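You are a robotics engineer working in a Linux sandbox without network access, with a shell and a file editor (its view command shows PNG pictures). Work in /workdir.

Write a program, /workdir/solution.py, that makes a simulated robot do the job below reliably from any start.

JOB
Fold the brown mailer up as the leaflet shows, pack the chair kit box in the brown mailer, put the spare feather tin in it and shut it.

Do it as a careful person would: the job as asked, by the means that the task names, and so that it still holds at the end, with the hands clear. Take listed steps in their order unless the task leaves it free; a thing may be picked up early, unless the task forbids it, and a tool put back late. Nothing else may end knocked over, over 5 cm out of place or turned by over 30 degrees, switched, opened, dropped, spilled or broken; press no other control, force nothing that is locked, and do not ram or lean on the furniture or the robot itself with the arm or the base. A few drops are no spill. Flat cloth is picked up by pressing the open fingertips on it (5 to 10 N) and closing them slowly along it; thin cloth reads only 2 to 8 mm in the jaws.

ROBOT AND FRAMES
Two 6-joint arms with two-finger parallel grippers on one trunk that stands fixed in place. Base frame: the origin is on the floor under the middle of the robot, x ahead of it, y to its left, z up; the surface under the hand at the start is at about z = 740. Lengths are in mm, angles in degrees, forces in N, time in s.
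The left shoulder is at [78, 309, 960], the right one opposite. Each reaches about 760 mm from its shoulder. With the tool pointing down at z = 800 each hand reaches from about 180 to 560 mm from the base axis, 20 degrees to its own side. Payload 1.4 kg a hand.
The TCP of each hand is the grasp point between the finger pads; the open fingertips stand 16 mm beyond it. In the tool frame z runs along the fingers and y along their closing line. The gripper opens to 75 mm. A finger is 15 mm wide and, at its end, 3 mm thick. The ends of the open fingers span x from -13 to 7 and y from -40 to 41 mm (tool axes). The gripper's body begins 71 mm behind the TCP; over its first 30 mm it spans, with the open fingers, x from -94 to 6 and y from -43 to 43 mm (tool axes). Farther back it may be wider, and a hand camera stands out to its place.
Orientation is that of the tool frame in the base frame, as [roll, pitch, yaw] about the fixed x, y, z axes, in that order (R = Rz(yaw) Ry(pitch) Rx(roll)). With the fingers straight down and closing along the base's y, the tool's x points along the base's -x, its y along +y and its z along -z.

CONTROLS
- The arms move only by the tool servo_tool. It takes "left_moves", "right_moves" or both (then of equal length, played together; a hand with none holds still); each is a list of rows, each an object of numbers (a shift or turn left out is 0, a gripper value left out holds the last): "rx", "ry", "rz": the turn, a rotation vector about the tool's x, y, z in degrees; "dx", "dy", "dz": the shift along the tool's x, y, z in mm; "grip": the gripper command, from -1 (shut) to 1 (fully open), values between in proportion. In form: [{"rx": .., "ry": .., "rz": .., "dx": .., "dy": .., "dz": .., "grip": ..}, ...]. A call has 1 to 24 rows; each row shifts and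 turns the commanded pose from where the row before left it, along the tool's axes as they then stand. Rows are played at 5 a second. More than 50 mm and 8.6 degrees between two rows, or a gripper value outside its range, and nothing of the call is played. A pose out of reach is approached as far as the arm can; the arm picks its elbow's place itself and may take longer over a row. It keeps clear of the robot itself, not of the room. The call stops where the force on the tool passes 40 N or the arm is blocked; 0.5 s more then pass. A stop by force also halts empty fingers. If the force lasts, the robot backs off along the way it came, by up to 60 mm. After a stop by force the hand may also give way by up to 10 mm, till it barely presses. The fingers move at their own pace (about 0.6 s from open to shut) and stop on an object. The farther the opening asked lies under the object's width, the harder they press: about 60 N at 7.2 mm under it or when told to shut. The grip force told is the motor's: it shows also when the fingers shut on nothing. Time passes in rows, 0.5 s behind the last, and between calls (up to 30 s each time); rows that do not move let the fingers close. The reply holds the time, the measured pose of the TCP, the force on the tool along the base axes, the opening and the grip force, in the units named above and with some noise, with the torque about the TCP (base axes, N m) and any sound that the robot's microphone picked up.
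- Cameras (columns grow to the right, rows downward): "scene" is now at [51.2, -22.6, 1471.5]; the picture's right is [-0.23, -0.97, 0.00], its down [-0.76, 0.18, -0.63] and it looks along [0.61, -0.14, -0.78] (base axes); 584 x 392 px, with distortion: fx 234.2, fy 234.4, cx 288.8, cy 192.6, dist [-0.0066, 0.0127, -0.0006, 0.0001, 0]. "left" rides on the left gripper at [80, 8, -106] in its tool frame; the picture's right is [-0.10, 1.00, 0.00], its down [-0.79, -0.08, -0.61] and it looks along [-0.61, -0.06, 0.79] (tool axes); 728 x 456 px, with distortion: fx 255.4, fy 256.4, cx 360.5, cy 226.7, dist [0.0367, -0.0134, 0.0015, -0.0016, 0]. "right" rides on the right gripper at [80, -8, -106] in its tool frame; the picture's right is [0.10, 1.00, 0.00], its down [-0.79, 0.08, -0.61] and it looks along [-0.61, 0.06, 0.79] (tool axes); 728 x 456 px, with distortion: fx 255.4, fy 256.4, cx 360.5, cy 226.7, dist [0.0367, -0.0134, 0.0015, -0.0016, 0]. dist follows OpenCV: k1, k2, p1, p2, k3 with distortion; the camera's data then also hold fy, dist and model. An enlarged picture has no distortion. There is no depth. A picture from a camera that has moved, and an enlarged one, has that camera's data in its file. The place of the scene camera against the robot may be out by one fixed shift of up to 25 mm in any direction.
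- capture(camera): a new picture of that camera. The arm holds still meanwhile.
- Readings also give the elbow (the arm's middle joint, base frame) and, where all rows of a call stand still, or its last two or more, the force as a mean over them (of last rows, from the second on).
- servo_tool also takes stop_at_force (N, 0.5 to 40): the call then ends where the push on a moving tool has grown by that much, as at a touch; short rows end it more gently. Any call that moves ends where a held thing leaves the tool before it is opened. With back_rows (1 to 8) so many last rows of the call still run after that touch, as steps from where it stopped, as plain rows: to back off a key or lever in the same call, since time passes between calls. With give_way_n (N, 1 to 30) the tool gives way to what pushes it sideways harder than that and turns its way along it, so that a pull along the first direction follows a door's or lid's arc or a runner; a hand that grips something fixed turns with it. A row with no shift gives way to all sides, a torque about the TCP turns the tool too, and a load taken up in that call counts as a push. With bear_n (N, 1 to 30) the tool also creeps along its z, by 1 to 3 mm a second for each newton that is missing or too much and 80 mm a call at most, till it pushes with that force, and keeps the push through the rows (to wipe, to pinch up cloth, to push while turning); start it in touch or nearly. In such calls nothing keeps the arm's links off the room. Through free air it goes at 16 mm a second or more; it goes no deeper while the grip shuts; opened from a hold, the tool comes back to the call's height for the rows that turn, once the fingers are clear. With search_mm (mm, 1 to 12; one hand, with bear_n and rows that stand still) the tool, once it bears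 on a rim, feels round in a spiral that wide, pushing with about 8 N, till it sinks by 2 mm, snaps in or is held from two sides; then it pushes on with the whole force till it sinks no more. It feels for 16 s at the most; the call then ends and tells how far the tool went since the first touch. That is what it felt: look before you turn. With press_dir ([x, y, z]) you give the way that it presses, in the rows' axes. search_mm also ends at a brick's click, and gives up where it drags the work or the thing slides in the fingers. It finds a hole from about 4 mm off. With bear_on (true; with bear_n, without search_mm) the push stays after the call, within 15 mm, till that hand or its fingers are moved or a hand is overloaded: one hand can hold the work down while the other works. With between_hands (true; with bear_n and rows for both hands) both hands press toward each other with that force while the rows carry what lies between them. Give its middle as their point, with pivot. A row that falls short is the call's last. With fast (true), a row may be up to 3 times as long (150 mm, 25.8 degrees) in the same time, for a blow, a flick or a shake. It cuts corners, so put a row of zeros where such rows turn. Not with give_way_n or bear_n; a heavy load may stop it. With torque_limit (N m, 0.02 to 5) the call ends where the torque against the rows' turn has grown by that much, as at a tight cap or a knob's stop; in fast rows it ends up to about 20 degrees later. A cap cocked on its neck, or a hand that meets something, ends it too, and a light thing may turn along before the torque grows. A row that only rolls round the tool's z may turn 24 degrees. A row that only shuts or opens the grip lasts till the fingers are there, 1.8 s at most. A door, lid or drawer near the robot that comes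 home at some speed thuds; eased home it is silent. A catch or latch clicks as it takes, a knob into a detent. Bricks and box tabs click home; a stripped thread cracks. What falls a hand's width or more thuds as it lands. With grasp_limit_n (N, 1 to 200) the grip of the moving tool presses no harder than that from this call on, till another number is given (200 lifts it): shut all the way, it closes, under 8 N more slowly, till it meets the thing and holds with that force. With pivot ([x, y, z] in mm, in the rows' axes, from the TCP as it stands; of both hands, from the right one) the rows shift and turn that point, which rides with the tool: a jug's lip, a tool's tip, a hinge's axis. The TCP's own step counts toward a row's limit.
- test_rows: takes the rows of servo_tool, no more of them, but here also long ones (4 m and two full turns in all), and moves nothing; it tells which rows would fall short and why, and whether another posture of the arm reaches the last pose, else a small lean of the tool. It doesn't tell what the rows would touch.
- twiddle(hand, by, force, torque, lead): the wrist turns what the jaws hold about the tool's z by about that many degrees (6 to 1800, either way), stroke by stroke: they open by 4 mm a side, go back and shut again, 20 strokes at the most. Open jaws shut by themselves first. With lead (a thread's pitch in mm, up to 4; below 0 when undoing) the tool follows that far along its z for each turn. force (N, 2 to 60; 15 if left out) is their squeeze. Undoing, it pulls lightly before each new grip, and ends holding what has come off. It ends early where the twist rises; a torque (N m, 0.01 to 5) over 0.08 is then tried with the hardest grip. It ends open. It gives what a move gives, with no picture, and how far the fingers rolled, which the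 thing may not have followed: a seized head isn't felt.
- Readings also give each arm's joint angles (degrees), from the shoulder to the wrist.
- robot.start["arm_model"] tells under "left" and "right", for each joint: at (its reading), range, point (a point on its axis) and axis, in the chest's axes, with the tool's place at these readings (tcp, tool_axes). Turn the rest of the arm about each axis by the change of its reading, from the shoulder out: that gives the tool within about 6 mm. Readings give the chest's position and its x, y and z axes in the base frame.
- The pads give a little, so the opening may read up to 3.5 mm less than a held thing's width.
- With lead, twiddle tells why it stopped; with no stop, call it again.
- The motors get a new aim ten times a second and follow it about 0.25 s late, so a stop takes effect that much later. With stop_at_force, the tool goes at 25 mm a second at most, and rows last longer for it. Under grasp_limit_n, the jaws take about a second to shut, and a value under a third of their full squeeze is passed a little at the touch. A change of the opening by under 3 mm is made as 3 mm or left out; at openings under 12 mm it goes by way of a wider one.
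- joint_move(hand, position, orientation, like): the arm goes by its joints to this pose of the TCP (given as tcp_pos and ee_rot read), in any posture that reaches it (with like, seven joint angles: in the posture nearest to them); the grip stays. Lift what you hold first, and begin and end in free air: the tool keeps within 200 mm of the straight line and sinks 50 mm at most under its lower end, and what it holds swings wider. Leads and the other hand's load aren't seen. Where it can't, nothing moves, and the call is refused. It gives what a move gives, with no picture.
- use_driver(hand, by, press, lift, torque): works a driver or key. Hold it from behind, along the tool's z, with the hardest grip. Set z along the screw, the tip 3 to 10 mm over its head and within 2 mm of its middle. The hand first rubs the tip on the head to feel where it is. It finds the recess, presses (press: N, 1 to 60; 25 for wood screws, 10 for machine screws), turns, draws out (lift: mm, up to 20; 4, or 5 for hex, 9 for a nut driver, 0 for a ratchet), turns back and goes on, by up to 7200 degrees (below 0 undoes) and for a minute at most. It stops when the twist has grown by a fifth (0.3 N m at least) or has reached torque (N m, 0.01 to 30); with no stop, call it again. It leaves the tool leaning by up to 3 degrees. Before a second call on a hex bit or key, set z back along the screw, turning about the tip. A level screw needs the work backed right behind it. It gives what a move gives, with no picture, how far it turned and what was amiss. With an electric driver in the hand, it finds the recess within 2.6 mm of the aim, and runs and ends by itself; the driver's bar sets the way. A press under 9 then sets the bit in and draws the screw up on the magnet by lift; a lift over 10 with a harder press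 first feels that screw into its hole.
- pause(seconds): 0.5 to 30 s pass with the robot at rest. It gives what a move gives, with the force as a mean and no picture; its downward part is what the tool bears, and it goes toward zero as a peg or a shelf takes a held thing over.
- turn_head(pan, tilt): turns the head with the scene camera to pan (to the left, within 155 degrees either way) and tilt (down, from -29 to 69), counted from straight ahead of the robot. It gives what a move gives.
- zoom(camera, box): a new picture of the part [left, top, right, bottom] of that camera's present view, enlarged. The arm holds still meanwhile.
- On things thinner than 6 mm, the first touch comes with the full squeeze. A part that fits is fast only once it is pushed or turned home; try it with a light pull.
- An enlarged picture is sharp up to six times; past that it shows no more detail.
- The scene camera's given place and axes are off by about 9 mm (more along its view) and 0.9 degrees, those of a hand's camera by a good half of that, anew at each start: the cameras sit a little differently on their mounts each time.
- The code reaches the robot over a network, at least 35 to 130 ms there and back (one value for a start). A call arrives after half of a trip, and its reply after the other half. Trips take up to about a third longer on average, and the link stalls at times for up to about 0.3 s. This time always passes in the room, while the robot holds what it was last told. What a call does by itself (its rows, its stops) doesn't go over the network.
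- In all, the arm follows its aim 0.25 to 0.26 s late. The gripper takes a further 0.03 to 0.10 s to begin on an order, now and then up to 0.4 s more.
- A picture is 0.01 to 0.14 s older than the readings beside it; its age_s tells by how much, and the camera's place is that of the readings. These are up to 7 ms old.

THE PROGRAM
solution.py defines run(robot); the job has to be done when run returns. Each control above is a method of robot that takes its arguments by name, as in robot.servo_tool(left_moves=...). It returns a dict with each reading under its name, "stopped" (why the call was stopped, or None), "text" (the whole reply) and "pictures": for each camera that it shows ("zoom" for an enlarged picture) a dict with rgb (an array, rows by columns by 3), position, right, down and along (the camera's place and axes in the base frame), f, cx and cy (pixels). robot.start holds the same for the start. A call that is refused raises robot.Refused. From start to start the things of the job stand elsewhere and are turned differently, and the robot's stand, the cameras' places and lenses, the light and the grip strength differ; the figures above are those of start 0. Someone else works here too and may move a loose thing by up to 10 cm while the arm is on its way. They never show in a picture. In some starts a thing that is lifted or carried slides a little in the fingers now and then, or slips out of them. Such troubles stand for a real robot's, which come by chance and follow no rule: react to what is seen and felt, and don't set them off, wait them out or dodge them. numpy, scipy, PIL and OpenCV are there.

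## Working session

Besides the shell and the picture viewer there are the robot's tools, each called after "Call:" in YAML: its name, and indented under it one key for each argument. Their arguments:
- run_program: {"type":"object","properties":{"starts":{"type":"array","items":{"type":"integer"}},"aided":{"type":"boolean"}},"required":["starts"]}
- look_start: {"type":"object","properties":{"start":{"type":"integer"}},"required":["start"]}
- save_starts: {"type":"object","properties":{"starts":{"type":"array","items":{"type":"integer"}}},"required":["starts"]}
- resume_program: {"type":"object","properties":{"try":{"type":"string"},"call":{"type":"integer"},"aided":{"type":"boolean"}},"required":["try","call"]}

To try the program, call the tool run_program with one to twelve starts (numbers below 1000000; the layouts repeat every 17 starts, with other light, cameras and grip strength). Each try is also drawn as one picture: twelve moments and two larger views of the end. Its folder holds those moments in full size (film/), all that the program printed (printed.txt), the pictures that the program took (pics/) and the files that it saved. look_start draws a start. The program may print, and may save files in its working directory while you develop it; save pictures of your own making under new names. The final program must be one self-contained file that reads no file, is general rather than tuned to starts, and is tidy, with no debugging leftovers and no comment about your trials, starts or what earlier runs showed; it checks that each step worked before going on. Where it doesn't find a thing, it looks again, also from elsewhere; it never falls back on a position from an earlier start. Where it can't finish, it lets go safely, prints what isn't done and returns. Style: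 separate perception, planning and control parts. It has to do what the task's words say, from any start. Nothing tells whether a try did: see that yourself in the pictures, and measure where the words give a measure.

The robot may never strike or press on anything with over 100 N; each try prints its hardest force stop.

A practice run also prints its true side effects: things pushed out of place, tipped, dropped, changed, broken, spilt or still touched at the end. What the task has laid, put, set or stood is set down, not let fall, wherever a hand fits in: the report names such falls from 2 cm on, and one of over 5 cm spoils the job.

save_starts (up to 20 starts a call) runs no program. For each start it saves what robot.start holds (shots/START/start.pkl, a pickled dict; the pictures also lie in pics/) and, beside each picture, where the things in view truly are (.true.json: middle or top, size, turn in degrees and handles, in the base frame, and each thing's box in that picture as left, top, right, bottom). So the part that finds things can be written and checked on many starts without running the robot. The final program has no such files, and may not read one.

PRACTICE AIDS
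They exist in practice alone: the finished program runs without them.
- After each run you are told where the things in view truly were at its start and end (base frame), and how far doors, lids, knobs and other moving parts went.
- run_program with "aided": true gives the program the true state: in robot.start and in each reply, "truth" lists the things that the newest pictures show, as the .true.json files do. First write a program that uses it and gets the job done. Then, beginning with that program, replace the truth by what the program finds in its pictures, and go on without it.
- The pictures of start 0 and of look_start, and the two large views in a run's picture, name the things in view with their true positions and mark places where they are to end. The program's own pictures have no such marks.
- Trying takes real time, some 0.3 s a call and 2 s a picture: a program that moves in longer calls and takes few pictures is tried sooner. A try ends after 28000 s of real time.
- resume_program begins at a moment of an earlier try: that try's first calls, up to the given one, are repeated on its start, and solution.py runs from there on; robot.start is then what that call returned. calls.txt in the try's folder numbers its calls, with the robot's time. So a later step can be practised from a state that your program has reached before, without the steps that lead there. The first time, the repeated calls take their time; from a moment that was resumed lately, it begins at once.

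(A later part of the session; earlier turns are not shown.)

Call:
run_program:
  starts: [148,150,151,153,154,155,157,158,159,161,163,164]
  aided: true

```text
start 148: the program ran to its end; ended at 900 s after 373 calls; force stops 0; side effects: none; picture: runs/129_start148/film.png
truly, at the start (base frame, mm): brown mailer middle [329.0, -244.0, 741.0], turned -91.0 degrees; chair kit box middle [233.0, 151.0, 751.0], turned 85.0 degrees; brown mailer inside top [333.0, -244.0, 743.0], turned -91.0 degrees; spare feather tin middle [364.0, 66.0, 749.0], turned -46.0 degrees; brown mailer left inner wall middle [333.0, -38.0, 741.0], turned to -0.0 degrees (shut 90.0, open 0.0); brown mailer left wall top middle [332.0, -72.0, 741.0], turned to -0.0 degrees (shut 90.0, open 0.0); brown mailer left outer wall middle [331.0, -108.0, 741.0], turned to -0.0 degrees (shut 90.0, open 0.0); brown mailer left front ear middle [249.0, -120.0, 741.0], turned to -0.0 degrees (shut 90.0, open 0.0); brown mailer front wall middle [245.0, -243.0, 741.0], turned to 0.0 degrees (shut 90.0, open 0.0); brown mailer left back ear middle [414.0, -123.0, 741.0], turned to 0.0 degrees (shut 90.0, open 0.0); brown mailer back wall middle [413.0, -246.0, 741.0], turned to -0.0 degrees (shut 90.0, open 0.0); brown mailer right front ear middle [245.0, -366.0, 741.0], turned to -0.0 degrees (shut 90.0, open 0.0); brown mailer right outer wall middle [327.0, -380.0, 741.0], turned to -0.0 degrees (shut 90.0, open 0.0); brown mailer right back ear middle [410.0, -368.0, 741.0], turned to 0.0 degrees (shut 90.0, open 0.0); brown mailer right wall top middle [326.0, -416.0, 741.0], turned to -0.0 degrees (shut 90.0, open 0.0); brown mailer lid middle [496.0, -247.0, 741.0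], turned to -0.0 degrees (shut 90.0, open 0.0)
truly, at the end (base frame, mm): brown mailer middle [358.0, -72.0, 741.0], turned -73.0 degrees; chair kit box middle [363.0, -97.0, 754.0], turned 107.0 degrees; spare feather tin middle [341.0, -20.0, 752.0], turned -60.0 degrees; brown mailer right wall top middle [387.0, -168.0, 807.0], turned to 89.9 degrees (shut 90.0, open 0.0); brown mailer right outer wall middle [388.0, -171.0, 774.0], turned to 89.6 degrees (shut 90.0, open 0.0); brown mailer right inner wall middle [386.0, -164.0, 775.0], turned to 89.5 degrees (shut 90.0, open 0.0)
truly, parts that move: brown mailer left inner wall turns from 90 (shut) to 0 (open) degrees: -0 at the start, -0 to 111.2 on the way, 85.7 at the end; brown mailer left wall top turns from 90 (shut) to 0 (open) degrees: -0 at the start, -0 to 99.5 on the way, 93.7 at the end; brown mailer left outer wall turns from 90 (shut) to 0 (open) degrees: -0 at the start, -0.1 to 90.4 on the way, 89.6 at the end; brown mailer left front ear turns from 90 (shut) to 0 (open) degrees: -0 at the start, -0 to 153.7 on the way, 89.5 at the end; brown mailer front wall turns from 90 (shut) to 0 (open) degrees: 0 at the start, 0 to 129.4 on the way, 89.2 at the end; brown mailer left back ear turns from 90 (shut) to 0 (open) degrees: 0 at the start, -62.6 to 146.7 on the way, 89.5 at the end; brown mailer back wall turns from 90 (shut) to 0 (open) degrees: -0 at the start, -0.1 to 158.2 on the way, 91.2 at the end; brown mailer right front ear turns from 90 (shut) to 0 (open) degrees: -0 at the start, -0 to 151 on the way, 89.4 at the end
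0 1 2 2 2 2 3 4 5 6 7 8 9 10 11 12 13 14 15 DONE []

start 150: the program ran to its end; ended at 804 s after 329 calls; force stops 0; side effects: none; picture: runs/129_start150/film.png
truly, at the start (base frame, mm): brown mailer middle [326.0, -97.0, 741.0], turned -95.0 degrees; chair kit box middle [296.0, 391.0, 751.0], turned -1.0 degrees; brown mailer inside top [330.0, -97.0, 743.0], turned -95.0 degrees; spare feather tin middle [230.0, 296.0, 749.0], turned -84.0 degrees; brown mailer left front ear middle [253.0, 32.0, 741.0], turned to -0.0 degrees (shut 90.0, open 0.0); brown mailer front wall middle [242.0, -90.0, 741.0], turned to 0.0 degrees (shut 90.0, open 0.0); mailer leaflet middle [561.0, 343.0, 873.0], turned -90.0 degrees; brown mailer left outer wall middle [336.0, 39.0, 741.0], turned to -0.0 degrees (shut 90.0, open 0.0); brown mailer left wall top middle [339.0, 75.0, 741.0], turned to -0.0 degrees (shut 90.0, open 0.0); brown mailer left inner wall middle [342.0, 110.0, 741.0], turned to -0.0 degrees (shut 90.0, open 0.0); brown mailer left back ear middle [418.0, 19.0, 741.0], turned to 0.0 degrees (shut 90.0, open 0.0); brown mailer back wall middle [410.0, -103.0, 741.0], turned to -0.0 degrees (shut 90.0, open 0.0); brown mailer right front ear middle [234.0, -212.0, 741.0], turned to -0.0 degrees (shut 90.0, open 0.0); brown mailer right outer wall middle [315.0, -232.0, 741.0], turned to -0.0 degrees (shut 90.0, open 0.0); brown mailer left lid wing middle [500.0, 6.0, 741.0], turned to 0.0 degrees (shut 90.0, open 0.0); brown mailer lid middle [492.0, -110.0, 741.0], turned to -0.0 degrees (shut 90.0, open 0.0)
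truly, at the end (base frame, mm): brown mailer middle [358.0, -68.0, 741.0], turned -74.0 degrees; spare feather tin middle [339.0, -24.0, 752.0], turned -129.0 degrees; mailer leaflet middle [561.0, 343.0, 873.0], turned -90.0 degrees; brown mailer right front ear middle [358.0, -172.0, 773.0], turned to 89.4 degrees (shut 90.0, open 0.0); brown mailer right wall top middle [386.0, -164.0, 806.0], turned to 91.0 degrees (shut 90.0, open 0.0)
truly, parts that move: brown mailer left front ear turns from 90 (shut) to 0 (open) degrees: -0 at the start, -0 to 154.2 on the way, 89.5 at the end; brown mailer front wall turns from 90 (shut) to 0 (open) degrees: 0 at the start, 0 to 132.3 on the way, 89.2 at the end; brown mailer left outer wall turns from 90 (shut) to 0 (open) degrees: -0 at the start, -0.1 to 90.4 on the way, 89.6 at the end; brown mailer left wall top turns from 90 (shut) to 0 (open) degrees: -0 at the start, -0.1 to 98.5 on the way, 93.5 at the end; brown mailer left inner wall turns from 90 (shut) to 0 (open) degrees: -0 at the start, -0 to 110.8 on the way, 85.9 at the end; brown mailer left back ear turns from 90 (shut) to 0 (open) degrees: 0 at the start, -68.7 to 148.9 on the way, 89.5 at the end; brown mailer back wall turns from 90 (shut) to 0 (open) degrees: -0 at the start, -0.1 to 160.1 on the way, 91.2 at the end; brown mailer right front ear turns from 90 (shut) to 0 (open) degrees: -0 at the start, -0 to 149.2 on the way, 89.4 at the end
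0 1 2 2 2 2 3 4 5 6 7 8 9 10 11 12 Trouble in the step "pack the tin": the tin is not in the fingers
12 13 14 15 DONE []

start 151: the program ran to its end; ended at 1004 s after 418 calls; force stops 0; side effects: none; picture: runs/129_start151/film.png
truly, at the start (base frame, mm): brown mailer middle [264.0, -251.0, 741.0], turned -67.0 degrees; chair kit box middle [335.0, 213.0, 751.0], turned 108.0 degrees; brown mailer inside top [268.0, -250.0, 743.0], turned -67.0 degrees; spare feather tin middle [201.0, 95.0, 749.0], turned -12.0 degrees; brown mailer right back ear middle [389.0, -331.0, 741.0], turned to 0.0 degrees (shut 90.0, open 0.0); brown mailer right outer wall middle [318.0, -376.0, 741.0], turned to -0.0 degrees (shut 90.0, open 0.0); brown mailer right wall top middle [333.0, -409.0, 741.0], turned to -0.0 degrees (shut 90.0, open 0.0); brown mailer right inner wall middle [346.0, -441.0, 741.0], turned to -0.0 degrees (shut 90.0, open 0.0); brown mailer right front ear middle [237.0, -396.0, 741.0], turned to -0.0 degrees (shut 90.0, open 0.0); brown mailer right lid wing middle [463.0, -291.0, 741.0], turned to 0.0 degrees (shut 90.0, open 0.0); brown mailer back wall middle [341.0, -218.0, 741.0], turned to -0.0 degrees (shut 90.0, open 0.0); brown mailer left inner wall middle [182.0, -61.0, 741.0], turned to -0.0 degrees (shut 90.0, open 0.0); brown mailer left back ear middle [291.0, -106.0, 741.0], turned to 0.0 degrees (shut 90.0, open 0.0); brown mailer left wall top middle [196.0, -93.0, 741.0], turned to -0.0 degrees (shut 90.0, open 0.0); brown mailer left lid wing middle [370.0, -79.0, 741.0], turned to 0.0 degrees (shut 90.0, open 0.0); brown mailer front wall middle [187.0, -284.0, 741.0], turned to 0.0 degrees (shut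 90.0, open 0.0)
truly, at the end (base frame, mm): brown mailer middle [362.0, -75.0, 741.0], turned -75.0 degrees; chair kit box middle [367.0, -99.0, 754.0], turned 105.0 degrees; brown mailer inside top [365.0, -74.0, 743.0], turned -75.0 degrees; spare feather tin middle [347.0, -25.0, 752.0], turned -58.0 degrees; brown mailer right wall top middle [388.0, -172.0, 807.0], turned to 90.3 degrees (shut 90.0, open 0.0)
truly, parts that move: brown mailer right back ear turns from 90 (shut) to 0 (open) degrees: 0 at the start, -68.8 to 139.8 on the way, 89.4 at the end; brown mailer right outer wall turns from 90 (shut) to 0 (open) degrees: -0 at the start, -0 to 90.4 on the way, 89.6 at the end; brown mailer right wall top turns from 90 (shut) to 0 (open) degrees: -0 at the start, -0.1 to 98 on the way, 90.3 at the end; brown mailer right inner wall turns from 90 (shut) to 0 (open) degrees: -0 at the start, -0.1 to 111.5 on the way, 88.9 at the end; brown mailer right front ear turns from 90 (shut) to 0 (open) degrees: -0 at the start, -0 to 152.9 on the way, 89.4 at the end; brown mailer right lid wing turns from 90 (shut) to 0 (open) degrees: 0 at the start, 0 to 172 on the way, 99.9 at the end; brown mailer back wall turns from 90 (shut) to 0 (open) degrees: -0 at the start, -0.1 to 159.9 on the way, 91.2 at the end; brown mailer left inner wall turns from 90 (shut) to 0 (open) degrees: -0 at the start, -0.1 to 110.5 on the way, 88.4 at the end
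0 1 2 2 2 2 3 4 5 6 7 8 8 9 10 11 12 13 14 15 DONE []

start 153: the program ran to its end; ended at 851 s after 354 calls; force stops 1, the hardest at 40 N; side effects: none; picture: runs/129_start153/film.png
truly, at the start (base frame, mm): brown mailer middle [408.0, -193.0, 741.0], turned -100.0 degrees; chair kit box middle [512.0, 184.0, 751.0], turned -18.0 degrees; brown mailer inside top [412.0, -193.0, 743.0], turned -100.0 degrees; spare feather tin middle [347.0, 88.0, 749.0], turned -21.0 degrees; brown mailer front wall middle [326.0, -178.0, 741.0], turned to 0.0 degrees (shut 90.0, open 0.0); brown mailer left front ear middle [349.0, -58.0, 741.0], turned to -0.0 degrees (shut 90.0, open 0.0); brown mailer right front ear middle [306.0, -299.0, 741.0], turned to -0.0 degrees (shut 90.0, open 0.0); brown mailer left outer wall middle [433.0, -59.0, 741.0], turned to -0.0 degrees (shut 90.0, open 0.0); brown mailer back wall middle [491.0, -208.0, 741.0], turned to -0.0 degrees (shut 90.0, open 0.0); brown mailer right outer wall middle [384.0, -327.0, 741.0], turned to -0.0 degrees (shut 90.0, open 0.0); brown mailer left wall top middle [439.0, -24.0, 741.0], turned to -0.0 degrees (shut 90.0, open 0.0); brown mailer left back ear middle [511.0, -87.0, 741.0], turned to 0.0 degrees (shut 90.0, open 0.0); brown mailer right wall top middle [378.0, -362.0, 741.0], turned to -0.0 degrees (shut 90.0, open 0.0); brown mailer right back ear middle [468.0, -328.0, 741.0], turned to 0.0 degrees (shut 90.0, open 0.0); brown mailer left inner wall middle [445.0, 11.0, 741.0], turned to -0.0 degrees (shut 90.0, open 0.0); brown mailer right inner wall middle [372.0, -396.0, 741.0], turned to -0.0 degrees (shut 90.0, open 0.0)
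truly, at the end (base frame, mm): brown mailer middle [356.0, -70.0, 741.0], turned -74.0 degrees; spare feather tin middle [338.0, -19.0, 752.0], turned -35.0 degrees; brown mailer right wall top middle [384.0, -166.0, 806.0], turned to 90.9 degrees (shut 90.0, open 0.0)
truly, parts that move: brown mailer front wall turns from 90 (shut) to 0 (open) degrees: 0 at the start, 0 to 132.3 on the way, 89.2 at the end; brown mailer left front ear turns from 90 (shut) to 0 (open) degrees: -0 at the start, -0 to 149.1 on the way, 89.4 at the end; brown mailer right front ear turns from 90 (shut) to 0 (open) degrees: -0 at the start, -0.1 to 149.4 on the way, 89.4 at the end; brown mailer left outer wall turns from 90 (shut) to 0 (open) degrees: -0 at the start, -0.1 to 90.4 on the way, 89.6 at the end; brown mailer back wall turns from 90 (shut) to 0 (open) degrees: -0 at the start, -0.1 to 159.7 on the way, 91.2 at the end; brown mailer right outer wall turns from 90 (shut) to 0 (open) degrees: -0 at the start, -0 to 90.4 on the way, 89.6 at the end; brown mailer left wall top turns from 90 (shut) to 0 (open) degrees: -0 at the start, -0 to 98.7 on the way, 93.6 at the end; brown mailer left back ear turns from 90 (shut) to 0 (open) degrees: 0 at the start, -67.1 to 154.4 on the way, 89.5 at the end
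0 1 2 2 2 Trouble in the step "fold the front wall up": the right hand was stopped: stopped in row 15 (right hand): the force on the tool passed its limit at 40 N (the readings are from after the stop); the commanded pose is now the measured one
2 2 3 4 5 6 7 8 9 10 11 12 13 14 15 DONE []

start 154: the program ran to its end; ended at 947 s after 378 calls; force stops 2, the hardest at 40 N; side effects: none; picture: runs/129_start154/film.png
truly, at the start (base frame, mm): brown mailer middle [457.0, -191.0, 741.0], turned -156.0 degrees; chair kit box middle [481.0, 236.0, 751.0], turned 123.0 degrees; brown mailer inside top [458.0, -195.0, 743.0], turned -156.0 degrees; spare feather tin middle [430.0, 114.0, 749.0], turned -138.0 degrees; brown mailer right outer wall middle [332.0, -247.0, 741.0], turned to -0.0 degrees (shut 90.0, open 0.0); brown mailer right wall top middle [300.0, -261.0, 741.0], turned to -0.0 degrees (shut 90.0, open 0.0); brown mailer right front ear middle [311.0, -166.0, 741.0], turned to -0.0 degrees (shut 90.0, open 0.0); brown mailer right back ear middle [378.0, -317.0, 741.0], turned to 0.0 degrees (shut 90.0, open 0.0); brown mailer right inner wall middle [268.0, -276.0, 741.0], turned to -0.0 degrees (shut 90.0, open 0.0); brown mailer front wall middle [422.0, -115.0, 741.0], turned to 0.0 degrees (shut 90.0, open 0.0); brown mailer back wall middle [491.0, -268.0, 741.0], turned to -0.0 degrees (shut 90.0, open 0.0); brown mailer right lid wing middle [419.0, -390.0, 741.0], turned to 0.0 degrees (shut 90.0, open 0.0); brown mailer lid middle [525.0, -343.0, 741.0], turned to -0.0 degrees (shut 90.0, open 0.0); brown mailer left front ear middle [535.0, -66.0, 741.0], turned to -0.0 degrees (shut 90.0, open 0.0); brown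 mailer left outer wall middle [581.0, -135.0, 741.0], turned to -0.0 degrees (shut 90.0, open 0.0); brown mailer left back ear middle [602.0, -216.0, 741.0], turned to 0.0 degrees (shut 90.0, open 0.0)
truly, at the end (base frame, mm): brown mailer middle [367.0, -68.0, 741.0], turned -74.0 degrees; spare feather tin middle [347.0, -20.0, 752.0], turned -152.0 degrees; brown mailer right wall top middle [395.0, -164.0, 807.0], turned to 90.4 degrees (shut 90.0, open 0.0)
truly, parts that move: brown mailer right outer wall turns from 90 (shut) to 0 (open) degrees: -0 at the start, -0 to 90.4 on the way, 89.6 at the end; brown mailer right wall top turns from 90 (shut) to 0 (open) degrees: -0 at the start, -0.1 to 98 on the way, 90.4 at the end; brown mailer right front ear turns from 90 (shut) to 0 (open) degrees: -0 at the start, -3.8 to 149.6 on the way, 89.4 at the end; brown mailer right back ear turns from 90 (shut) to 0 (open) degrees: 0 at the start, -62 to 152.2 on the way, 89.4 at the end; brown mailer right inner wall turns from 90 (shut) to 0 (open) degrees: -0 at the start, -0.1 to 110.1 on the way, 88.8 at the end; brown mailer front wall turns from 90 (shut) to 0 (open) degrees: 0 at the start, 0 to 137.5 on the way, 89.2 at the end; brown mailer back wall turns from 90 (shut) to 0 (open) degrees: -0 at the start, -0.1 to 158 on the way, 91.2 at the end; brown mailer right lid wing turns from 90 (shut) to 0 (open) degrees: 0 at the start, 0 to 168.5 on the way, 97.8 at the end
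0 1 2 2 Trouble in the step "fold the front wall up": the right hand was stopped: stopped in row 20 (right hand): the force on the tool passed its limit at 40 N (the readings are from after the stop); the commanded pose is now the measured one
2 Trouble in the step "fold the front wall up": the right hand was stopped: stopped in row 20 (right hand): the force on the tool passed its limit at 40 N (the readings are from after the stop); the commanded pose is now the measured one
2 2 2 3 4 5 6 7 8 9 10 11 12 13 14 15 DONE []

start 155: the program ran to its end; ended at 933 s after 386 calls; force stops 0; side effects: none; picture: runs/129_start155/film.png
truly, at the start (base frame, mm): brown mailer middle [306.0, -139.0, 741.0], turned -99.0 degrees; chair kit box middle [374.0, 238.0, 751.0], turned 49.0 degrees; brown mailer inside top [310.0, -140.0, 743.0], turned -99.0 degrees; spare feather tin middle [234.0, 107.0, 749.0], turned 80.0 degrees; brown mailer left inner wall middle [338.0, 65.0, 741.0], turned to 0.0 degrees (shut 90.0, open 0.0); brown mailer left wall top middle [332.0, 31.0, 741.0], turned to 0.0 degrees (shut 90.0, open 0.0); mailer leaflet middle [580.0, 190.0, 873.0], turned -92.0 degrees; brown mailer front wall middle [223.0, -126.0, 741.0], turned to -0.0 degrees (shut 90.0, open 0.0); brown mailer back wall middle [389.0, -152.0, 741.0], turned to -0.0 degrees (shut 90.0, open 0.0); brown mailer right outer wall middle [285.0, -273.0, 741.0], turned to -0.0 degrees (shut 90.0, open 0.0); brown mailer right front ear middle [206.0, -247.0, 742.0], turned to 0.0 degrees (shut 90.0, open 0.0); brown mailer left outer wall middle [327.0, -5.0, 741.0], turned to 0.0 degrees (shut 90.0, open 0.0); brown mailer right back ear middle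 [369.0, -273.0, 742.0], turned to 0.0 degrees (shut 90.0, open 0.0); brown mailer right wall top middle [280.0, -309.0, 741.0], turned to 0.0 degrees (shut 90.0, open 0.0); brown mailer left front ear middle [243.0, -5.0, 741.0], turned to -0.0 degrees (shut 90.0, open 0.0); brown mailer left back ear middle [406.0, -31.0, 741.0], turned to 0.0 degrees (shut 90.0, open 0.0)
truly, at the end (base frame, mm): brown mailer middle [352.0, -67.0, 741.0], turned -73.0 degrees; chair kit box middle [356.0, -94.0, 754.0], turned -72.0 degrees; spare feather tin middle [333.0, -17.0, 752.0], turned 66.0 degrees; brown mailer right front ear middle [354.0, -171.0, 773.0], turned to 89.4 degrees (shut 90.0, open 0.0); brown mailer right wall top middle [382.0, -163.0, 806.0], turned to 90.7 degrees (shut 90.0, open 0.0); brown mailer right outer wall middle [383.0, -166.0, 774.0], turned to 89.6 degrees (shut 90.0, open 0.0)
truly, parts that move: brown mailer left inner wall turns from 90 (shut) to 0 (open) degrees: 0 at the start, 0 to 110.2 on the way, 86.2 at the end; brown mailer left wall top turns from 90 (shut) to 0 (open) degrees: 0 at the start, -0.1 to 99 on the way, 93.1 at the end; brown mailer front wall turns from 90 (shut) to 0 (open) degrees: -0 at the start, -0 to 129.6 on the way, 89.2 at the end; brown mailer back wall turns from 90 (shut) to 0 (open) degrees: -0 at the start, -0.1 to 160.5 on the way, 91.2 at the end; brown mailer right outer wall turns from 90 (shut) to 0 (open) degrees: -0 at the start, -0 to 90.4 on the way, 89.6 at the end; brown mailer right front ear turns from 90 (shut) to 0 (open) degrees: 0 at the start, -0.2 to 149.6 on the way, 89.4 at the end; brown mailer left outer wall turns from 90 (shut) to 0 (open) degrees: 0 at the start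, -0.1 to 90.4 on the way, 89.6 at the end; brown mailer right back ear turns from 90 (shut) to 0 (open) degrees: 0 at the start, -71 to 156.3 on the way, 89.4 at the end
0 1 2 2 2 2 2 3 4 5 6 7 8 9 10 11 12 13 14 15 DONE []

start 157: the program ran to its end; ended at 820 s after 338 calls; force stops 0; side effects: none; picture: runs/129_start157/film.png
truly, at the start (base frame, mm): brown mailer middle [349.0, -184.0, 741.0], turned -112.0 degrees; chair kit box middle [295.0, 55.0, 751.0], turned 150.0 degrees; brown mailer inside top [353.0, -185.0, 743.0], turned -112.0 degrees; spare feather tin middle [256.0, 201.0, 749.0], turned 142.0 degrees; brown mailer right outer wall middle [299.0, -310.0, 741.0], turned to -0.0 degrees (shut 90.0, open 0.0); brown mailer right front ear middle [227.0, -267.0, 741.0], turned to -0.0 degrees (shut 90.0, open 0.0); brown mailer left front ear middle [318.0, -39.0, 741.0], turned to -0.0 degrees (shut 90.0, open 0.0); brown mailer front wall middle [272.0, -153.0, 741.0], turned to 0.0 degrees (shut 90.0, open 0.0); brown mailer right wall top middle [286.0, -343.0, 741.0], turned to -0.0 degrees (shut 90.0, open 0.0); brown mailer right back ear middle [381.0, -328.0, 741.0], turned to 0.0 degrees (shut 90.0, open 0.0); brown mailer back wall middle [428.0, -215.0, 741.0], turned to -0.0 degrees (shut 90.0, open 0.0); brown mailer right inner wall middle [273.0, -376.0, 741.0], turned to -0.0 degrees (shut 90.0, open 0.0); brown mailer left wall top middle [413.0, -24.0, 741.0], turned to -0.0 degrees (shut 90.0, open 0.0); brown mailer left outer wall middle [400.0, -57.0, 741.0], turned to -0.0 degrees (shut 90.0, open 0.0); brown mailer left inner wall middle [426.0, 8.0, 741.0], turned to -0.0 degrees (shut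 90.0, open 0.0); brown mailer right lid wing middle [461.0, -353.0, 741.0], turned to 0.0 degrees (shut 90.0, open 0.0)
truly, at the end (base frame, mm): brown mailer middle [351.0, -62.0, 741.0], turned -72.0 degrees; chair kit box middle [357.0, -88.0, 754.0], turned 108.0 degrees; spare feather tin middle [329.0, -11.0, 752.0], turned -173.0 degrees; brown mailer right wall top middle [383.0, -158.0, 807.0], turned to 90.3 degrees (shut 90.0, open 0.0); brown mailer right outer wall middle [384.0, -161.0, 774.0], turned to 89.6 degrees (shut 90.0, open 0.0)
truly, parts that move: brown mailer right outer wall turns from 90 (shut) to 0 (open) degrees: -0 at the start, -0 to 90.4 on the way, 89.6 at the end; brown mailer right front ear turns from 90 (shut) to 0 (open) degrees: -0 at the start, -1.9 to 151 on the way, 89.4 at the end; brown mailer left front ear turns from 90 (shut) to 0 (open) degrees: -0 at the start, -1.9 to 150.5 on the way, 89.4 at the end; brown mailer front wall turns from 90 (shut) to 0 (open) degrees: 0 at the start, 0 to 135.9 on the way, 89.2 at the end; brown mailer right wall top turns from 90 (shut) to 0 (open) degrees: -0 at the start, -0.1 to 98 on the way, 90.3 at the end; brown mailer right back ear turns from 90 (shut) to 0 (open) degrees: 0 at the start, -70 to 143.9 on the way, 89.4 at the end; brown mailer back wall turns from 90 (shut) to 0 (open) degrees: -0 at the start, -0.2 to 160.3 on the way, 91.2 at the end; brown mailer right inner wall turns from 90 (shut) to 0 (open) degrees: -0 at the start, -0 to 110.3 on the way, 89.1 at the end
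0 1 2 2 2 3 4 5 6 7 8 9 10 11 12 13 14 15 DONE []

start 158: the program ran to its end; ended at 934 s after 381 calls; force stops 2, the hardest at 40 N; side effects: none; picture: runs/129_start158/film.png
truly, at the start (base frame, mm): brown mailer middle [333.0, -86.0, 741.0], turned -104.0 degrees; chair kit box middle [415.0, 236.0, 751.0], turned 153.0 degrees; brown mailer inside top [337.0, -87.0, 743.0], turned -104.0 degrees; spare feather tin middle [224.0, 109.0, 749.0], turned 67.0 degrees; brown mailer left inner wall middle [384.0, 114.0, 741.0], turned to -0.0 degrees (shut 90.0, open 0.0); brown mailer left wall top middle [375.0, 80.0, 741.0], turned to -0.0 degrees (shut 90.0, open 0.0); brown mailer left outer wall middle [366.0, 46.0, 741.0], turned to -0.0 degrees (shut 90.0, open 0.0); brown mailer left front ear middle [283.0, 53.0, 741.0], turned to -0.0 degrees (shut 90.0, open 0.0); brown mailer right outer wall middle [300.0, -218.0, 741.0], turned to -0.0 degrees (shut 90.0, open 0.0); brown mailer front wall middle [252.0, -66.0, 741.0], turned to 0.0 degrees (shut 90.0, open 0.0); brown mailer right front ear middle [223.0, -185.0, 741.0], turned to -0.0 degrees (shut 90.0, open 0.0); brown mailer back wall middle [415.0, -107.0, 741.0], turned to -0.0 degrees (shut 90.0, open 0.0); brown mailer right back ear middle [383.0, -225.0, 741.0], turned to 0.0 degrees (shut 90.0, open 0.0); brown mailer right wall top middle [291.0, -253.0, 741.0], turned to -0.0 degrees (shut 90.0, open 0.0); brown mailer left back ear middle [443.0, 12.0, 741.0], turned to 0.0 degrees (shut 90.0, open 0.0); brown mailer right inner wall middle [282.0, -287.0, 741.0], turned to -0.0 degrees (shut 90.0, open 0.0)
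truly, at the end (base frame, mm): brown mailer middle [368.0, -68.0, 741.0], turned -72.0 degrees; spare feather tin middle [347.0, -14.0, 752.0], turned 84.0 degrees; brown mailer right wall top middle [399.0, -163.0, 807.0], turned to 88.8 degrees (shut 90.0, open 0.0); mailer leaflet middle [597.0, 348.0, 873.0], turned -90.0 degrees; brown mailer right outer wall middle [400.0, -166.0, 774.0], turned to 89.6 degrees (shut 90.0, open 0.0); brown mailer right inner wall middle [398.0, -159.0, 775.0], turned to 90.6 degrees (shut 90.0, open 0.0)
truly, parts that move: brown mailer left inner wall turns from 90 (shut) to 0 (open) degrees: -0 at the start, -0.1 to 110.6 on the way, 88.4 at the end; brown mailer left wall top turns from 90 (shut) to 0 (open) degrees: -0 at the start, -0 to 99.5 on the way, 91 at the end; brown mailer left outer wall turns from 90 (shut) to 0 (open) degrees: -0 at the start, -0.1 to 90.4 on the way, 89.6 at the end; brown mailer left front ear turns from 90 (shut) to 0 (open) degrees: -0 at the start, -4.1 to 148.5 on the way, 89.4 at the end; brown mailer right outer wall turns from 90 (shut) to 0 (open) degrees: -0 at the start, -0.4 to 90.4 on the way, 89.6 at the end; brown mailer front wall turns from 90 (shut) to 0 (open) degrees: 0 at the start, 0 to 137.7 on the way, 89.2 at the end; brown mailer right front ear turns from 90 (shut) to 0 (open) degrees: -0 at the start, -4.1 to 150.8 on the way, 89.4 at the end; brown mailer back wall turns from 90 (shut) to 0 (open) degrees: -0 at the start, -0.1 to 157.4 on the way, 91.2 at the end
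0 1 2 2 Trouble in the step "fold the front wall up": the right hand was stopped: stopped in row 24 (right hand): the force on the tool passed its limit at 40 N (the readings are from after the stop); the commanded pose is now the measured one
2 2 2 Trouble in the step "fold the front wall up": the right hand was stopped: stopped in row 17 (right hand): the force on the tool passed its limit at 40 N (the readings are from after the stop); the commanded pose is now the measured one
2 3 4 5 6 7 8 9 10 11 12 13 14 15 DONE []

start 159: the program ran to its end; ended at 961 s after 393 calls; force stops 1, the hardest at 40 N; side effects: none; picture: runs/129_start159/film.png
truly, at the start (base frame, mm): brown mailer middle [439.0, -318.0, 741.0], turned -112.0 degrees; chair kit box middle [381.0, 185.0, 751.0], turned 158.0 degrees; brown mailer inside top [442.0, -320.0, 743.0], turned -112.0 degrees; spare feather tin middle [475.0, -39.0, 749.0], turned -115.0 degrees; brown mailer right inner wall middle [361.0, -510.0, 741.0], turned to -0.0 degrees (shut 90.0, open 0.0); brown mailer right wall top middle [374.0, -478.0, 741.0], turned to -0.0 degrees (shut 90.0, open 0.0); brown mailer right front ear middle [316.0, -401.0, 741.0], turned to -0.0 degrees (shut 90.0, open 0.0); brown mailer right outer wall middle [388.0, -444.0, 741.0], turned to -0.0 degrees (shut 90.0, open 0.0); brown mailer right back ear middle [469.0, -463.0, 741.0], turned to 0.0 degrees (shut 90.0, open 0.0); brown mailer right lid wing middle [549.0, -488.0, 741.0], turned to 0.0 degrees (shut 90.0, open 0.0); brown mailer front wall middle [361.0, -287.0, 741.0], turned to 0.0 degrees (shut 90.0, open 0.0); brown mailer back wall middle [517.0, -350.0, 741.0], turned to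 -0.0 degrees (shut 90.0, open 0.0)
truly, at the end (base frame, mm): brown mailer middle [362.0, -71.0, 741.0], turned -75.0 degrees; spare feather tin middle [344.0, -18.0, 752.0], turned -130.0 degrees; brown mailer right wall top middle [388.0, -168.0, 806.0], turned to 90.8 degrees (shut 90.0, open 0.0)
truly, parts that move: brown mailer right inner wall turns from 90 (shut) to 0 (open) degrees: -0 at the start, -0.1 to 110.5 on the way, 88.5 at the end; brown mailer right wall top turns from 90 (shut) to 0 (open) degrees: -0 at the start, -0.1 to 98.1 on the way, 90.8 at the end; brown mailer right front ear turns from 90 (shut) to 0 (open) degrees: -0 at the start, -0 to 150.7 on the way, 89.4 at the end; brown mailer right outer wall turns from 90 (shut) to 0 (open) degrees: -0 at the start, -0 to 90.4 on the way, 89.6 at the end; brown mailer right back ear turns from 90 (shut) to 0 (open) degrees: 0 at the start, -72.5 to 144.4 on the way, 89.4 at the end; brown mailer right lid wing turns from 90 (shut) to 0 (open) degrees: 0 at the start, 0 to 172 on the way, 99.9 at the end; brown mailer front wall turns from 90 (shut) to 0 (open) degrees: 0 at the start, 0 to 132.9 on the way, 89.2 at the end; brown mailer back wall turns from 90 (shut) to 0 (open) degrees: -0 at the start, -0.1 to 161 on the way, 91.2 at the end
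0 1 2 2 2 2 2 Trouble in the step "fold the front wall up": the right hand was stopped: stopped in row 16 (right hand): the force on the tool passed its limit at 40 N (the readings are from after the stop); the commanded pose is now the measured one
2 3 4 5 6 7 8 9 10 11 12 13 14 15 DONE []

start 161: the program ran to its end; ended at 871 s after 348 calls; force stops 0; side effects: none; picture: runs/129_start161/film.png
truly, at the start (base frame, mm): brown mailer middle [416.0, -217.0, 741.0], turned -58.0 degrees; chair kit box middle [488.0, 302.0, 751.0], turned 97.0 degrees; brown mailer inside top [419.0, -215.0, 743.0], turned -58.0 degrees; spare feather tin middle [362.0, 133.0, 749.0], turned -175.0 degrees; brown mailer left front ear middle [281.0, -157.0, 741.0], turned to -0.0 degrees (shut 90.0, open 0.0); brown mailer front wall middle [345.0, -261.0, 741.0], turned to 0.0 degrees (shut 90.0, open 0.0); brown mailer left outer wall middle [343.0, -102.0, 741.0], turned to -0.0 degrees (shut 90.0, open 0.0); brown mailer left wall top middle [324.0, -71.0, 741.0], turned to -0.0 degrees (shut 90.0, open 0.0); brown mailer left back ear middle [420.0, -69.0, 741.0], turned to 0.0 degrees (shut 90.0, open 0.0); brown mailer back wall middle [487.0, -172.0, 741.0], turned to -0.0 degrees (shut 90.0, open 0.0); brown mailer left inner wall middle [305.0, -42.0, 741.0], turned to -0.0 degrees (shut 90.0, open 0.0); brown mailer right front ear middle [412.0, -364.0, 741.0], turned to -0.0 degrees (shut 90.0, open 0.0); brown mailer right outer wall middle [489.0, -332.0, 741.0], turned to -0.0 degrees (shut 90.0, open 0.0); brown mailer left lid wing middle [495.0, -30.0, 741.0], turned to 0.0 degrees (shut 90.0, open 0.0); brown mailer lid middle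 [557.0, -128.0, 741.0], turned to -0.0 degrees (shut 90.0, open 0.0); brown mailer right back ear middle [551.0, -276.0, 741.0], turned to 0.0 degrees (shut 90.0, open 0.0)
truly, at the end (base frame, mm): brown mailer middle [364.0, -69.0, 741.0], turned -72.0 degrees; spare feather tin middle [347.0, -19.0, 752.0], turned 171.0 degrees; brown mailer right wall top middle [395.0, -165.0, 806.0], turned to 91.3 degrees (shut 90.0, open 0.0)
truly, parts that move: brown mailer left front ear turns from 90 (shut) to 0 (open) degrees: -0 at the start, -0 to 152.4 on the way, 89.4 at the end; brown mailer front wall turns from 90 (shut) to 0 (open) degrees: 0 at the start, 0 to 131.6 on the way, 89.2 at the end; brown mailer left outer wall turns from 90 (shut) to 0 (open) degrees: -0 at the start, -0.1 to 90.4 on the way, 89.6 at the end; brown mailer left wall top turns from 90 (shut) to 0 (open) degrees: -0 at the start, -0 to 99.4 on the way, 93.2 at the end; brown mailer left back ear turns from 90 (shut) to 0 (open) degrees: 0 at the start, -63.8 to 148.5 on the way, 89.5 at the end; brown mailer back wall turns from 90 (shut) to 0 (open) degrees: -0 at the start, -0.1 to 158.7 on the way, 91.2 at the end; brown mailer left inner wall turns from 90 (shut) to 0 (open) degrees: -0 at the start, -0 to 109.7 on the way, 86.2 at the end; brown mailer right front ear turns from 90 (shut) to 0 (open) degrees: -0 at the start, -0.1 to 152.2 on the way, 89.4 at the end
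0 1 2 2 2 2 3 4 5 6 7 8 9 10 11 12 13 14 15 DONE []

start 163: the program ran to its end; ended at 906 s after 370 calls; force stops 0; side effects: none; picture: runs/129_start163/film.png
truly, at the start (base frame, mm): brown mailer middle [395.0, -289.0, 741.0], turned -76.0 degrees; chair kit box middle [488.0, 100.0, 751.0], turned 144.0 degrees; brown mailer inside top [399.0, -288.0, 743.0], turned -76.0 degrees; spare feather tin middle [385.0, 109.0, 749.0], turned 115.0 degrees; brown mailer front wall middle [314.0, -310.0, 741.0], turned to 0.0 degrees (shut 90.0, open 0.0); brown mailer left front ear middle [285.0, -191.0, 741.0], turned to -0.0 degrees (shut 90.0, open 0.0); brown mailer left outer wall middle [361.0, -158.0, 741.0], turned to -0.0 degrees (shut 90.0, open 0.0); brown mailer left wall top middle [352.0, -123.0, 741.0], turned to -0.0 degrees (shut 90.0, open 0.0); brown mailer right front ear middle [345.0, -429.0, 741.0], turned to -0.0 degrees (shut 90.0, open 0.0); brown mailer back wall middle [476.0, -269.0, 741.0], turned to -0.0 degrees (shut 90.0, open 0.0); brown mailer left inner wall middle [344.0, -89.0, 741.0], turned to -0.0 degrees (shut 90.0, open 0.0); brown mailer left back ear middle [444.0, -150.0, 741.0], turned to 0.0 degrees (shut 90.0, open 0.0); brown mailer right outer wall middle [429.0, -421.0, 741.0], turned to -0.0 degrees (shut 90.0, open 0.0); brown mailer right wall top middle [438.0, -456.0, 741.0], turned to -0.0 degrees (shut 90.0, open 0.0); brown mailer right back ear middle [505.0, -388.0, 741.0], turned to 0.0 degrees (shut 90.0, open 0.0); brown mailer lid middle [556.0, -248.0, 741.0], turned to -0.0 degrees (shut 90.0, open 0.0)
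truly, at the end (base frame, mm): brown mailer middle [364.0, -68.0, 741.0], turned -73.0 degrees; spare feather tin middle [346.0, -19.0, 752.0], turned 101.0 degrees; brown mailer right wall top middle [393.0, -164.0, 806.0], turned to 91.3 degrees (shut 90.0, open 0.0); brown mailer right outer wall middle [394.0, -167.0, 774.0], turned to 89.6 degrees (shut 90.0, open 0.0)
truly, parts that move: brown mailer front wall turns from 90 (shut) to 0 (open) degrees: 0 at the start, 0 to 131.7 on the way, 89.2 at the end; brown mailer left front ear turns from 90 (shut) to 0 (open) degrees: -0 at the start, -0.1 to 153.9 on the way, 89.5 at the end; brown mailer left outer wall turns from 90 (shut) to 0 (open) degrees: -0 at the start, -0.1 to 90.4 on the way, 89.6 at the end; brown mailer left wall top turns from 90 (shut) to 0 (open) degrees: -0 at the start, -0.1 to 98.9 on the way, 93.8 at the end; brown mailer right front ear turns from 90 (shut) to 0 (open) degrees: -0 at the start, -0 to 151.1 on the way, 89.4 at the end; brown mailer back wall turns from 90 (shut) to 0 (open) degrees: -0 at the start, -0.1 to 157.2 on the way, 91.2 at the end; brown mailer left inner wall turns from 90 (shut) to 0 (open) degrees: -0 at the start, -0.1 to 103.2 on the way, 85.5 at the end; brown mailer left back ear turns from 90 (shut) to 0 (open) degrees: 0 at the start, -59.2 to 145.8 on the way, 89.5 at the end
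0 1 2 2 2 2 3 4 5 6 7 8 9 10 11 12 13 14 15 DONE []

start 164: the program ran to its end; ended at 958 s after 410 calls; force stops 0; side effects: none; picture: runs/129_start164/film.png
truly, at the start (base frame, mm): brown mailer middle [262.0, -311.0, 741.0], turned -87.0 degrees; chair kit box middle [356.0, 214.0, 751.0], turned 178.0 degrees; brown mailer inside top [266.0, -310.0, 743.0], turned -87.0 degrees; spare feather tin middle [349.0, -27.0, 749.0], turned 124.0 degrees; brown mailer back wall middle [346.0, -307.0, 741.0], turned to -0.0 degrees (shut 90.0, open 0.0); brown mailer front wall middle [178.0, -315.0, 741.0], turned to 0.0 degrees (shut 90.0, open 0.0); brown mailer right outer wall middle [269.0, -446.0, 741.0], turned to -0.0 degrees (shut 90.0, open 0.0); brown mailer right back ear middle [350.0, -429.0, 741.0], turned to 0.0 degrees (shut 90.0, open 0.0); brown mailer right front ear middle [185.0, -437.0, 741.0], turned to -0.0 degrees (shut 90.0, open 0.0); brown mailer left outer wall middle [256.0, -175.0, 741.0], turned to -0.0 degrees (shut 90.0, open 0.0); brown mailer left back ear middle [339.0, -184.0, 741.0], turned to 0.0 degrees (shut 90.0, open 0.0); brown mailer right wall top middle [270.0, -482.0, 741.0], turned to -0.0 degrees (shut 90.0, open 0.0); brown mailer lid middle [428.0, -303.0, 741.0], turned to -0.0 degrees (shut 90.0, open 0.0); brown mailer left front ear middle [174.0, -192.0, 741.0], turned to -0.0 degrees (shut 90.0, open 0.0); brown mailer left wall top middle [254.0, -139.0, 741.0], turned to -0.0 degrees (shut 90.0, open 0.0); brown mailer right lid wing middle [434.0, -418.0, 741.0], turned to 0.0 degrees (shut 90.0, open 0.0)
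truly, at the end (base frame, mm): brown mailer middle [348.0, -67.0, 741.0], turned -73.0 degrees; chair kit box middle [354.0, -90.0, 754.0], turned 107.0 degrees; spare feather tin middle [331.0, -12.0, 752.0], turned 108.0 degrees; brown mailer right front ear middle [349.0, -171.0, 773.0], turned to 89.4 degrees (shut 90.0, open 0.0); brown mailer right wall top middle [377.0, -163.0, 807.0], turned to 90.2 degrees (shut 90.0, open 0.0)
truly, parts that move: brown mailer back wall turns from 90 (shut) to 0 (open) degrees: -0 at the start, -0.1 to 160.3 on the way, 91.2 at the end; brown mailer front wall turns from 90 (shut) to 0 (open) degrees: 0 at the start, 0 to 131.5 on the way, 89.2 at the end; brown mailer right outer wall turns from 90 (shut) to 0 (open) degrees: -0 at the start, -0 to 90.4 on the way, 89.6 at the end; brown mailer right back ear turns from 90 (shut) to 0 (open) degrees: 0 at the start, -70.3 to 147.7 on the way, 89.4 at the end; brown mailer right front ear turns from 90 (shut) to 0 (open) degrees: -0 at the start, -0 to 151.8 on the way, 89.4 at the end; brown mailer left outer wall turns from 90 (shut) to 0 (open) degrees: -0 at the start, -0.1 to 90.4 on the way, 89.6 at the end; brown mailer left back ear turns from 90 (shut) to 0 (open) degrees: 0 at the start, -70.3 to 146 on the way, 89.5 at the end; brown mailer right wall top turns from 90 (shut) to 0 (open) degrees: -0 at the start, -0.1 to 98.2 on the way, 90.2 at the end
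0 1 2 2 2 2 3 4 5 6 7 8 9 10 11 12 13 14 15 DONE []
```

```bash
cd /workdir; ls; ls src; cat build.sh; wc -l src/*.py
```

```text
brief.sh
build.sh
fw.sh
log.sh
pics
runs
s.sh
shots
solution.py
src
start0
work
a_model.py
b_see.py
b_zeyes.py
c_keys.py
c_plan.py
d_move.py
e_job.py
z_dev.py
#!/bin/bash
# usage: build.sh            -> final;   build.sh "dict(until=3)" -> dev
cd /workdir
python - "$1" <<'P'
import glob,sys
s='\n\n\n'.join(open(f).read().strip('\n') for f in sorted(glob.glob('src/[a-e]_*.py')))+'\n'
if sys.argv[1]: s+=open('src/z_dev.py').read()+'\n'+(sys.argv[1] if 'CFG' in sys.argv[1] else 'CFG = '+sys.argv[1])+'\n'
open('solution.py','w').write(s);compile(s,'solution.py','exec')
P
   432 src/a_model.py
   365 src/b_see.py
   135 src/b_zeyes.py
   405 src/c_keys.py
   291 src/c_plan.py
   383 src/d_move.py
   310 src/e_job.py
   147 src/z_dev.py
  2468 total
```

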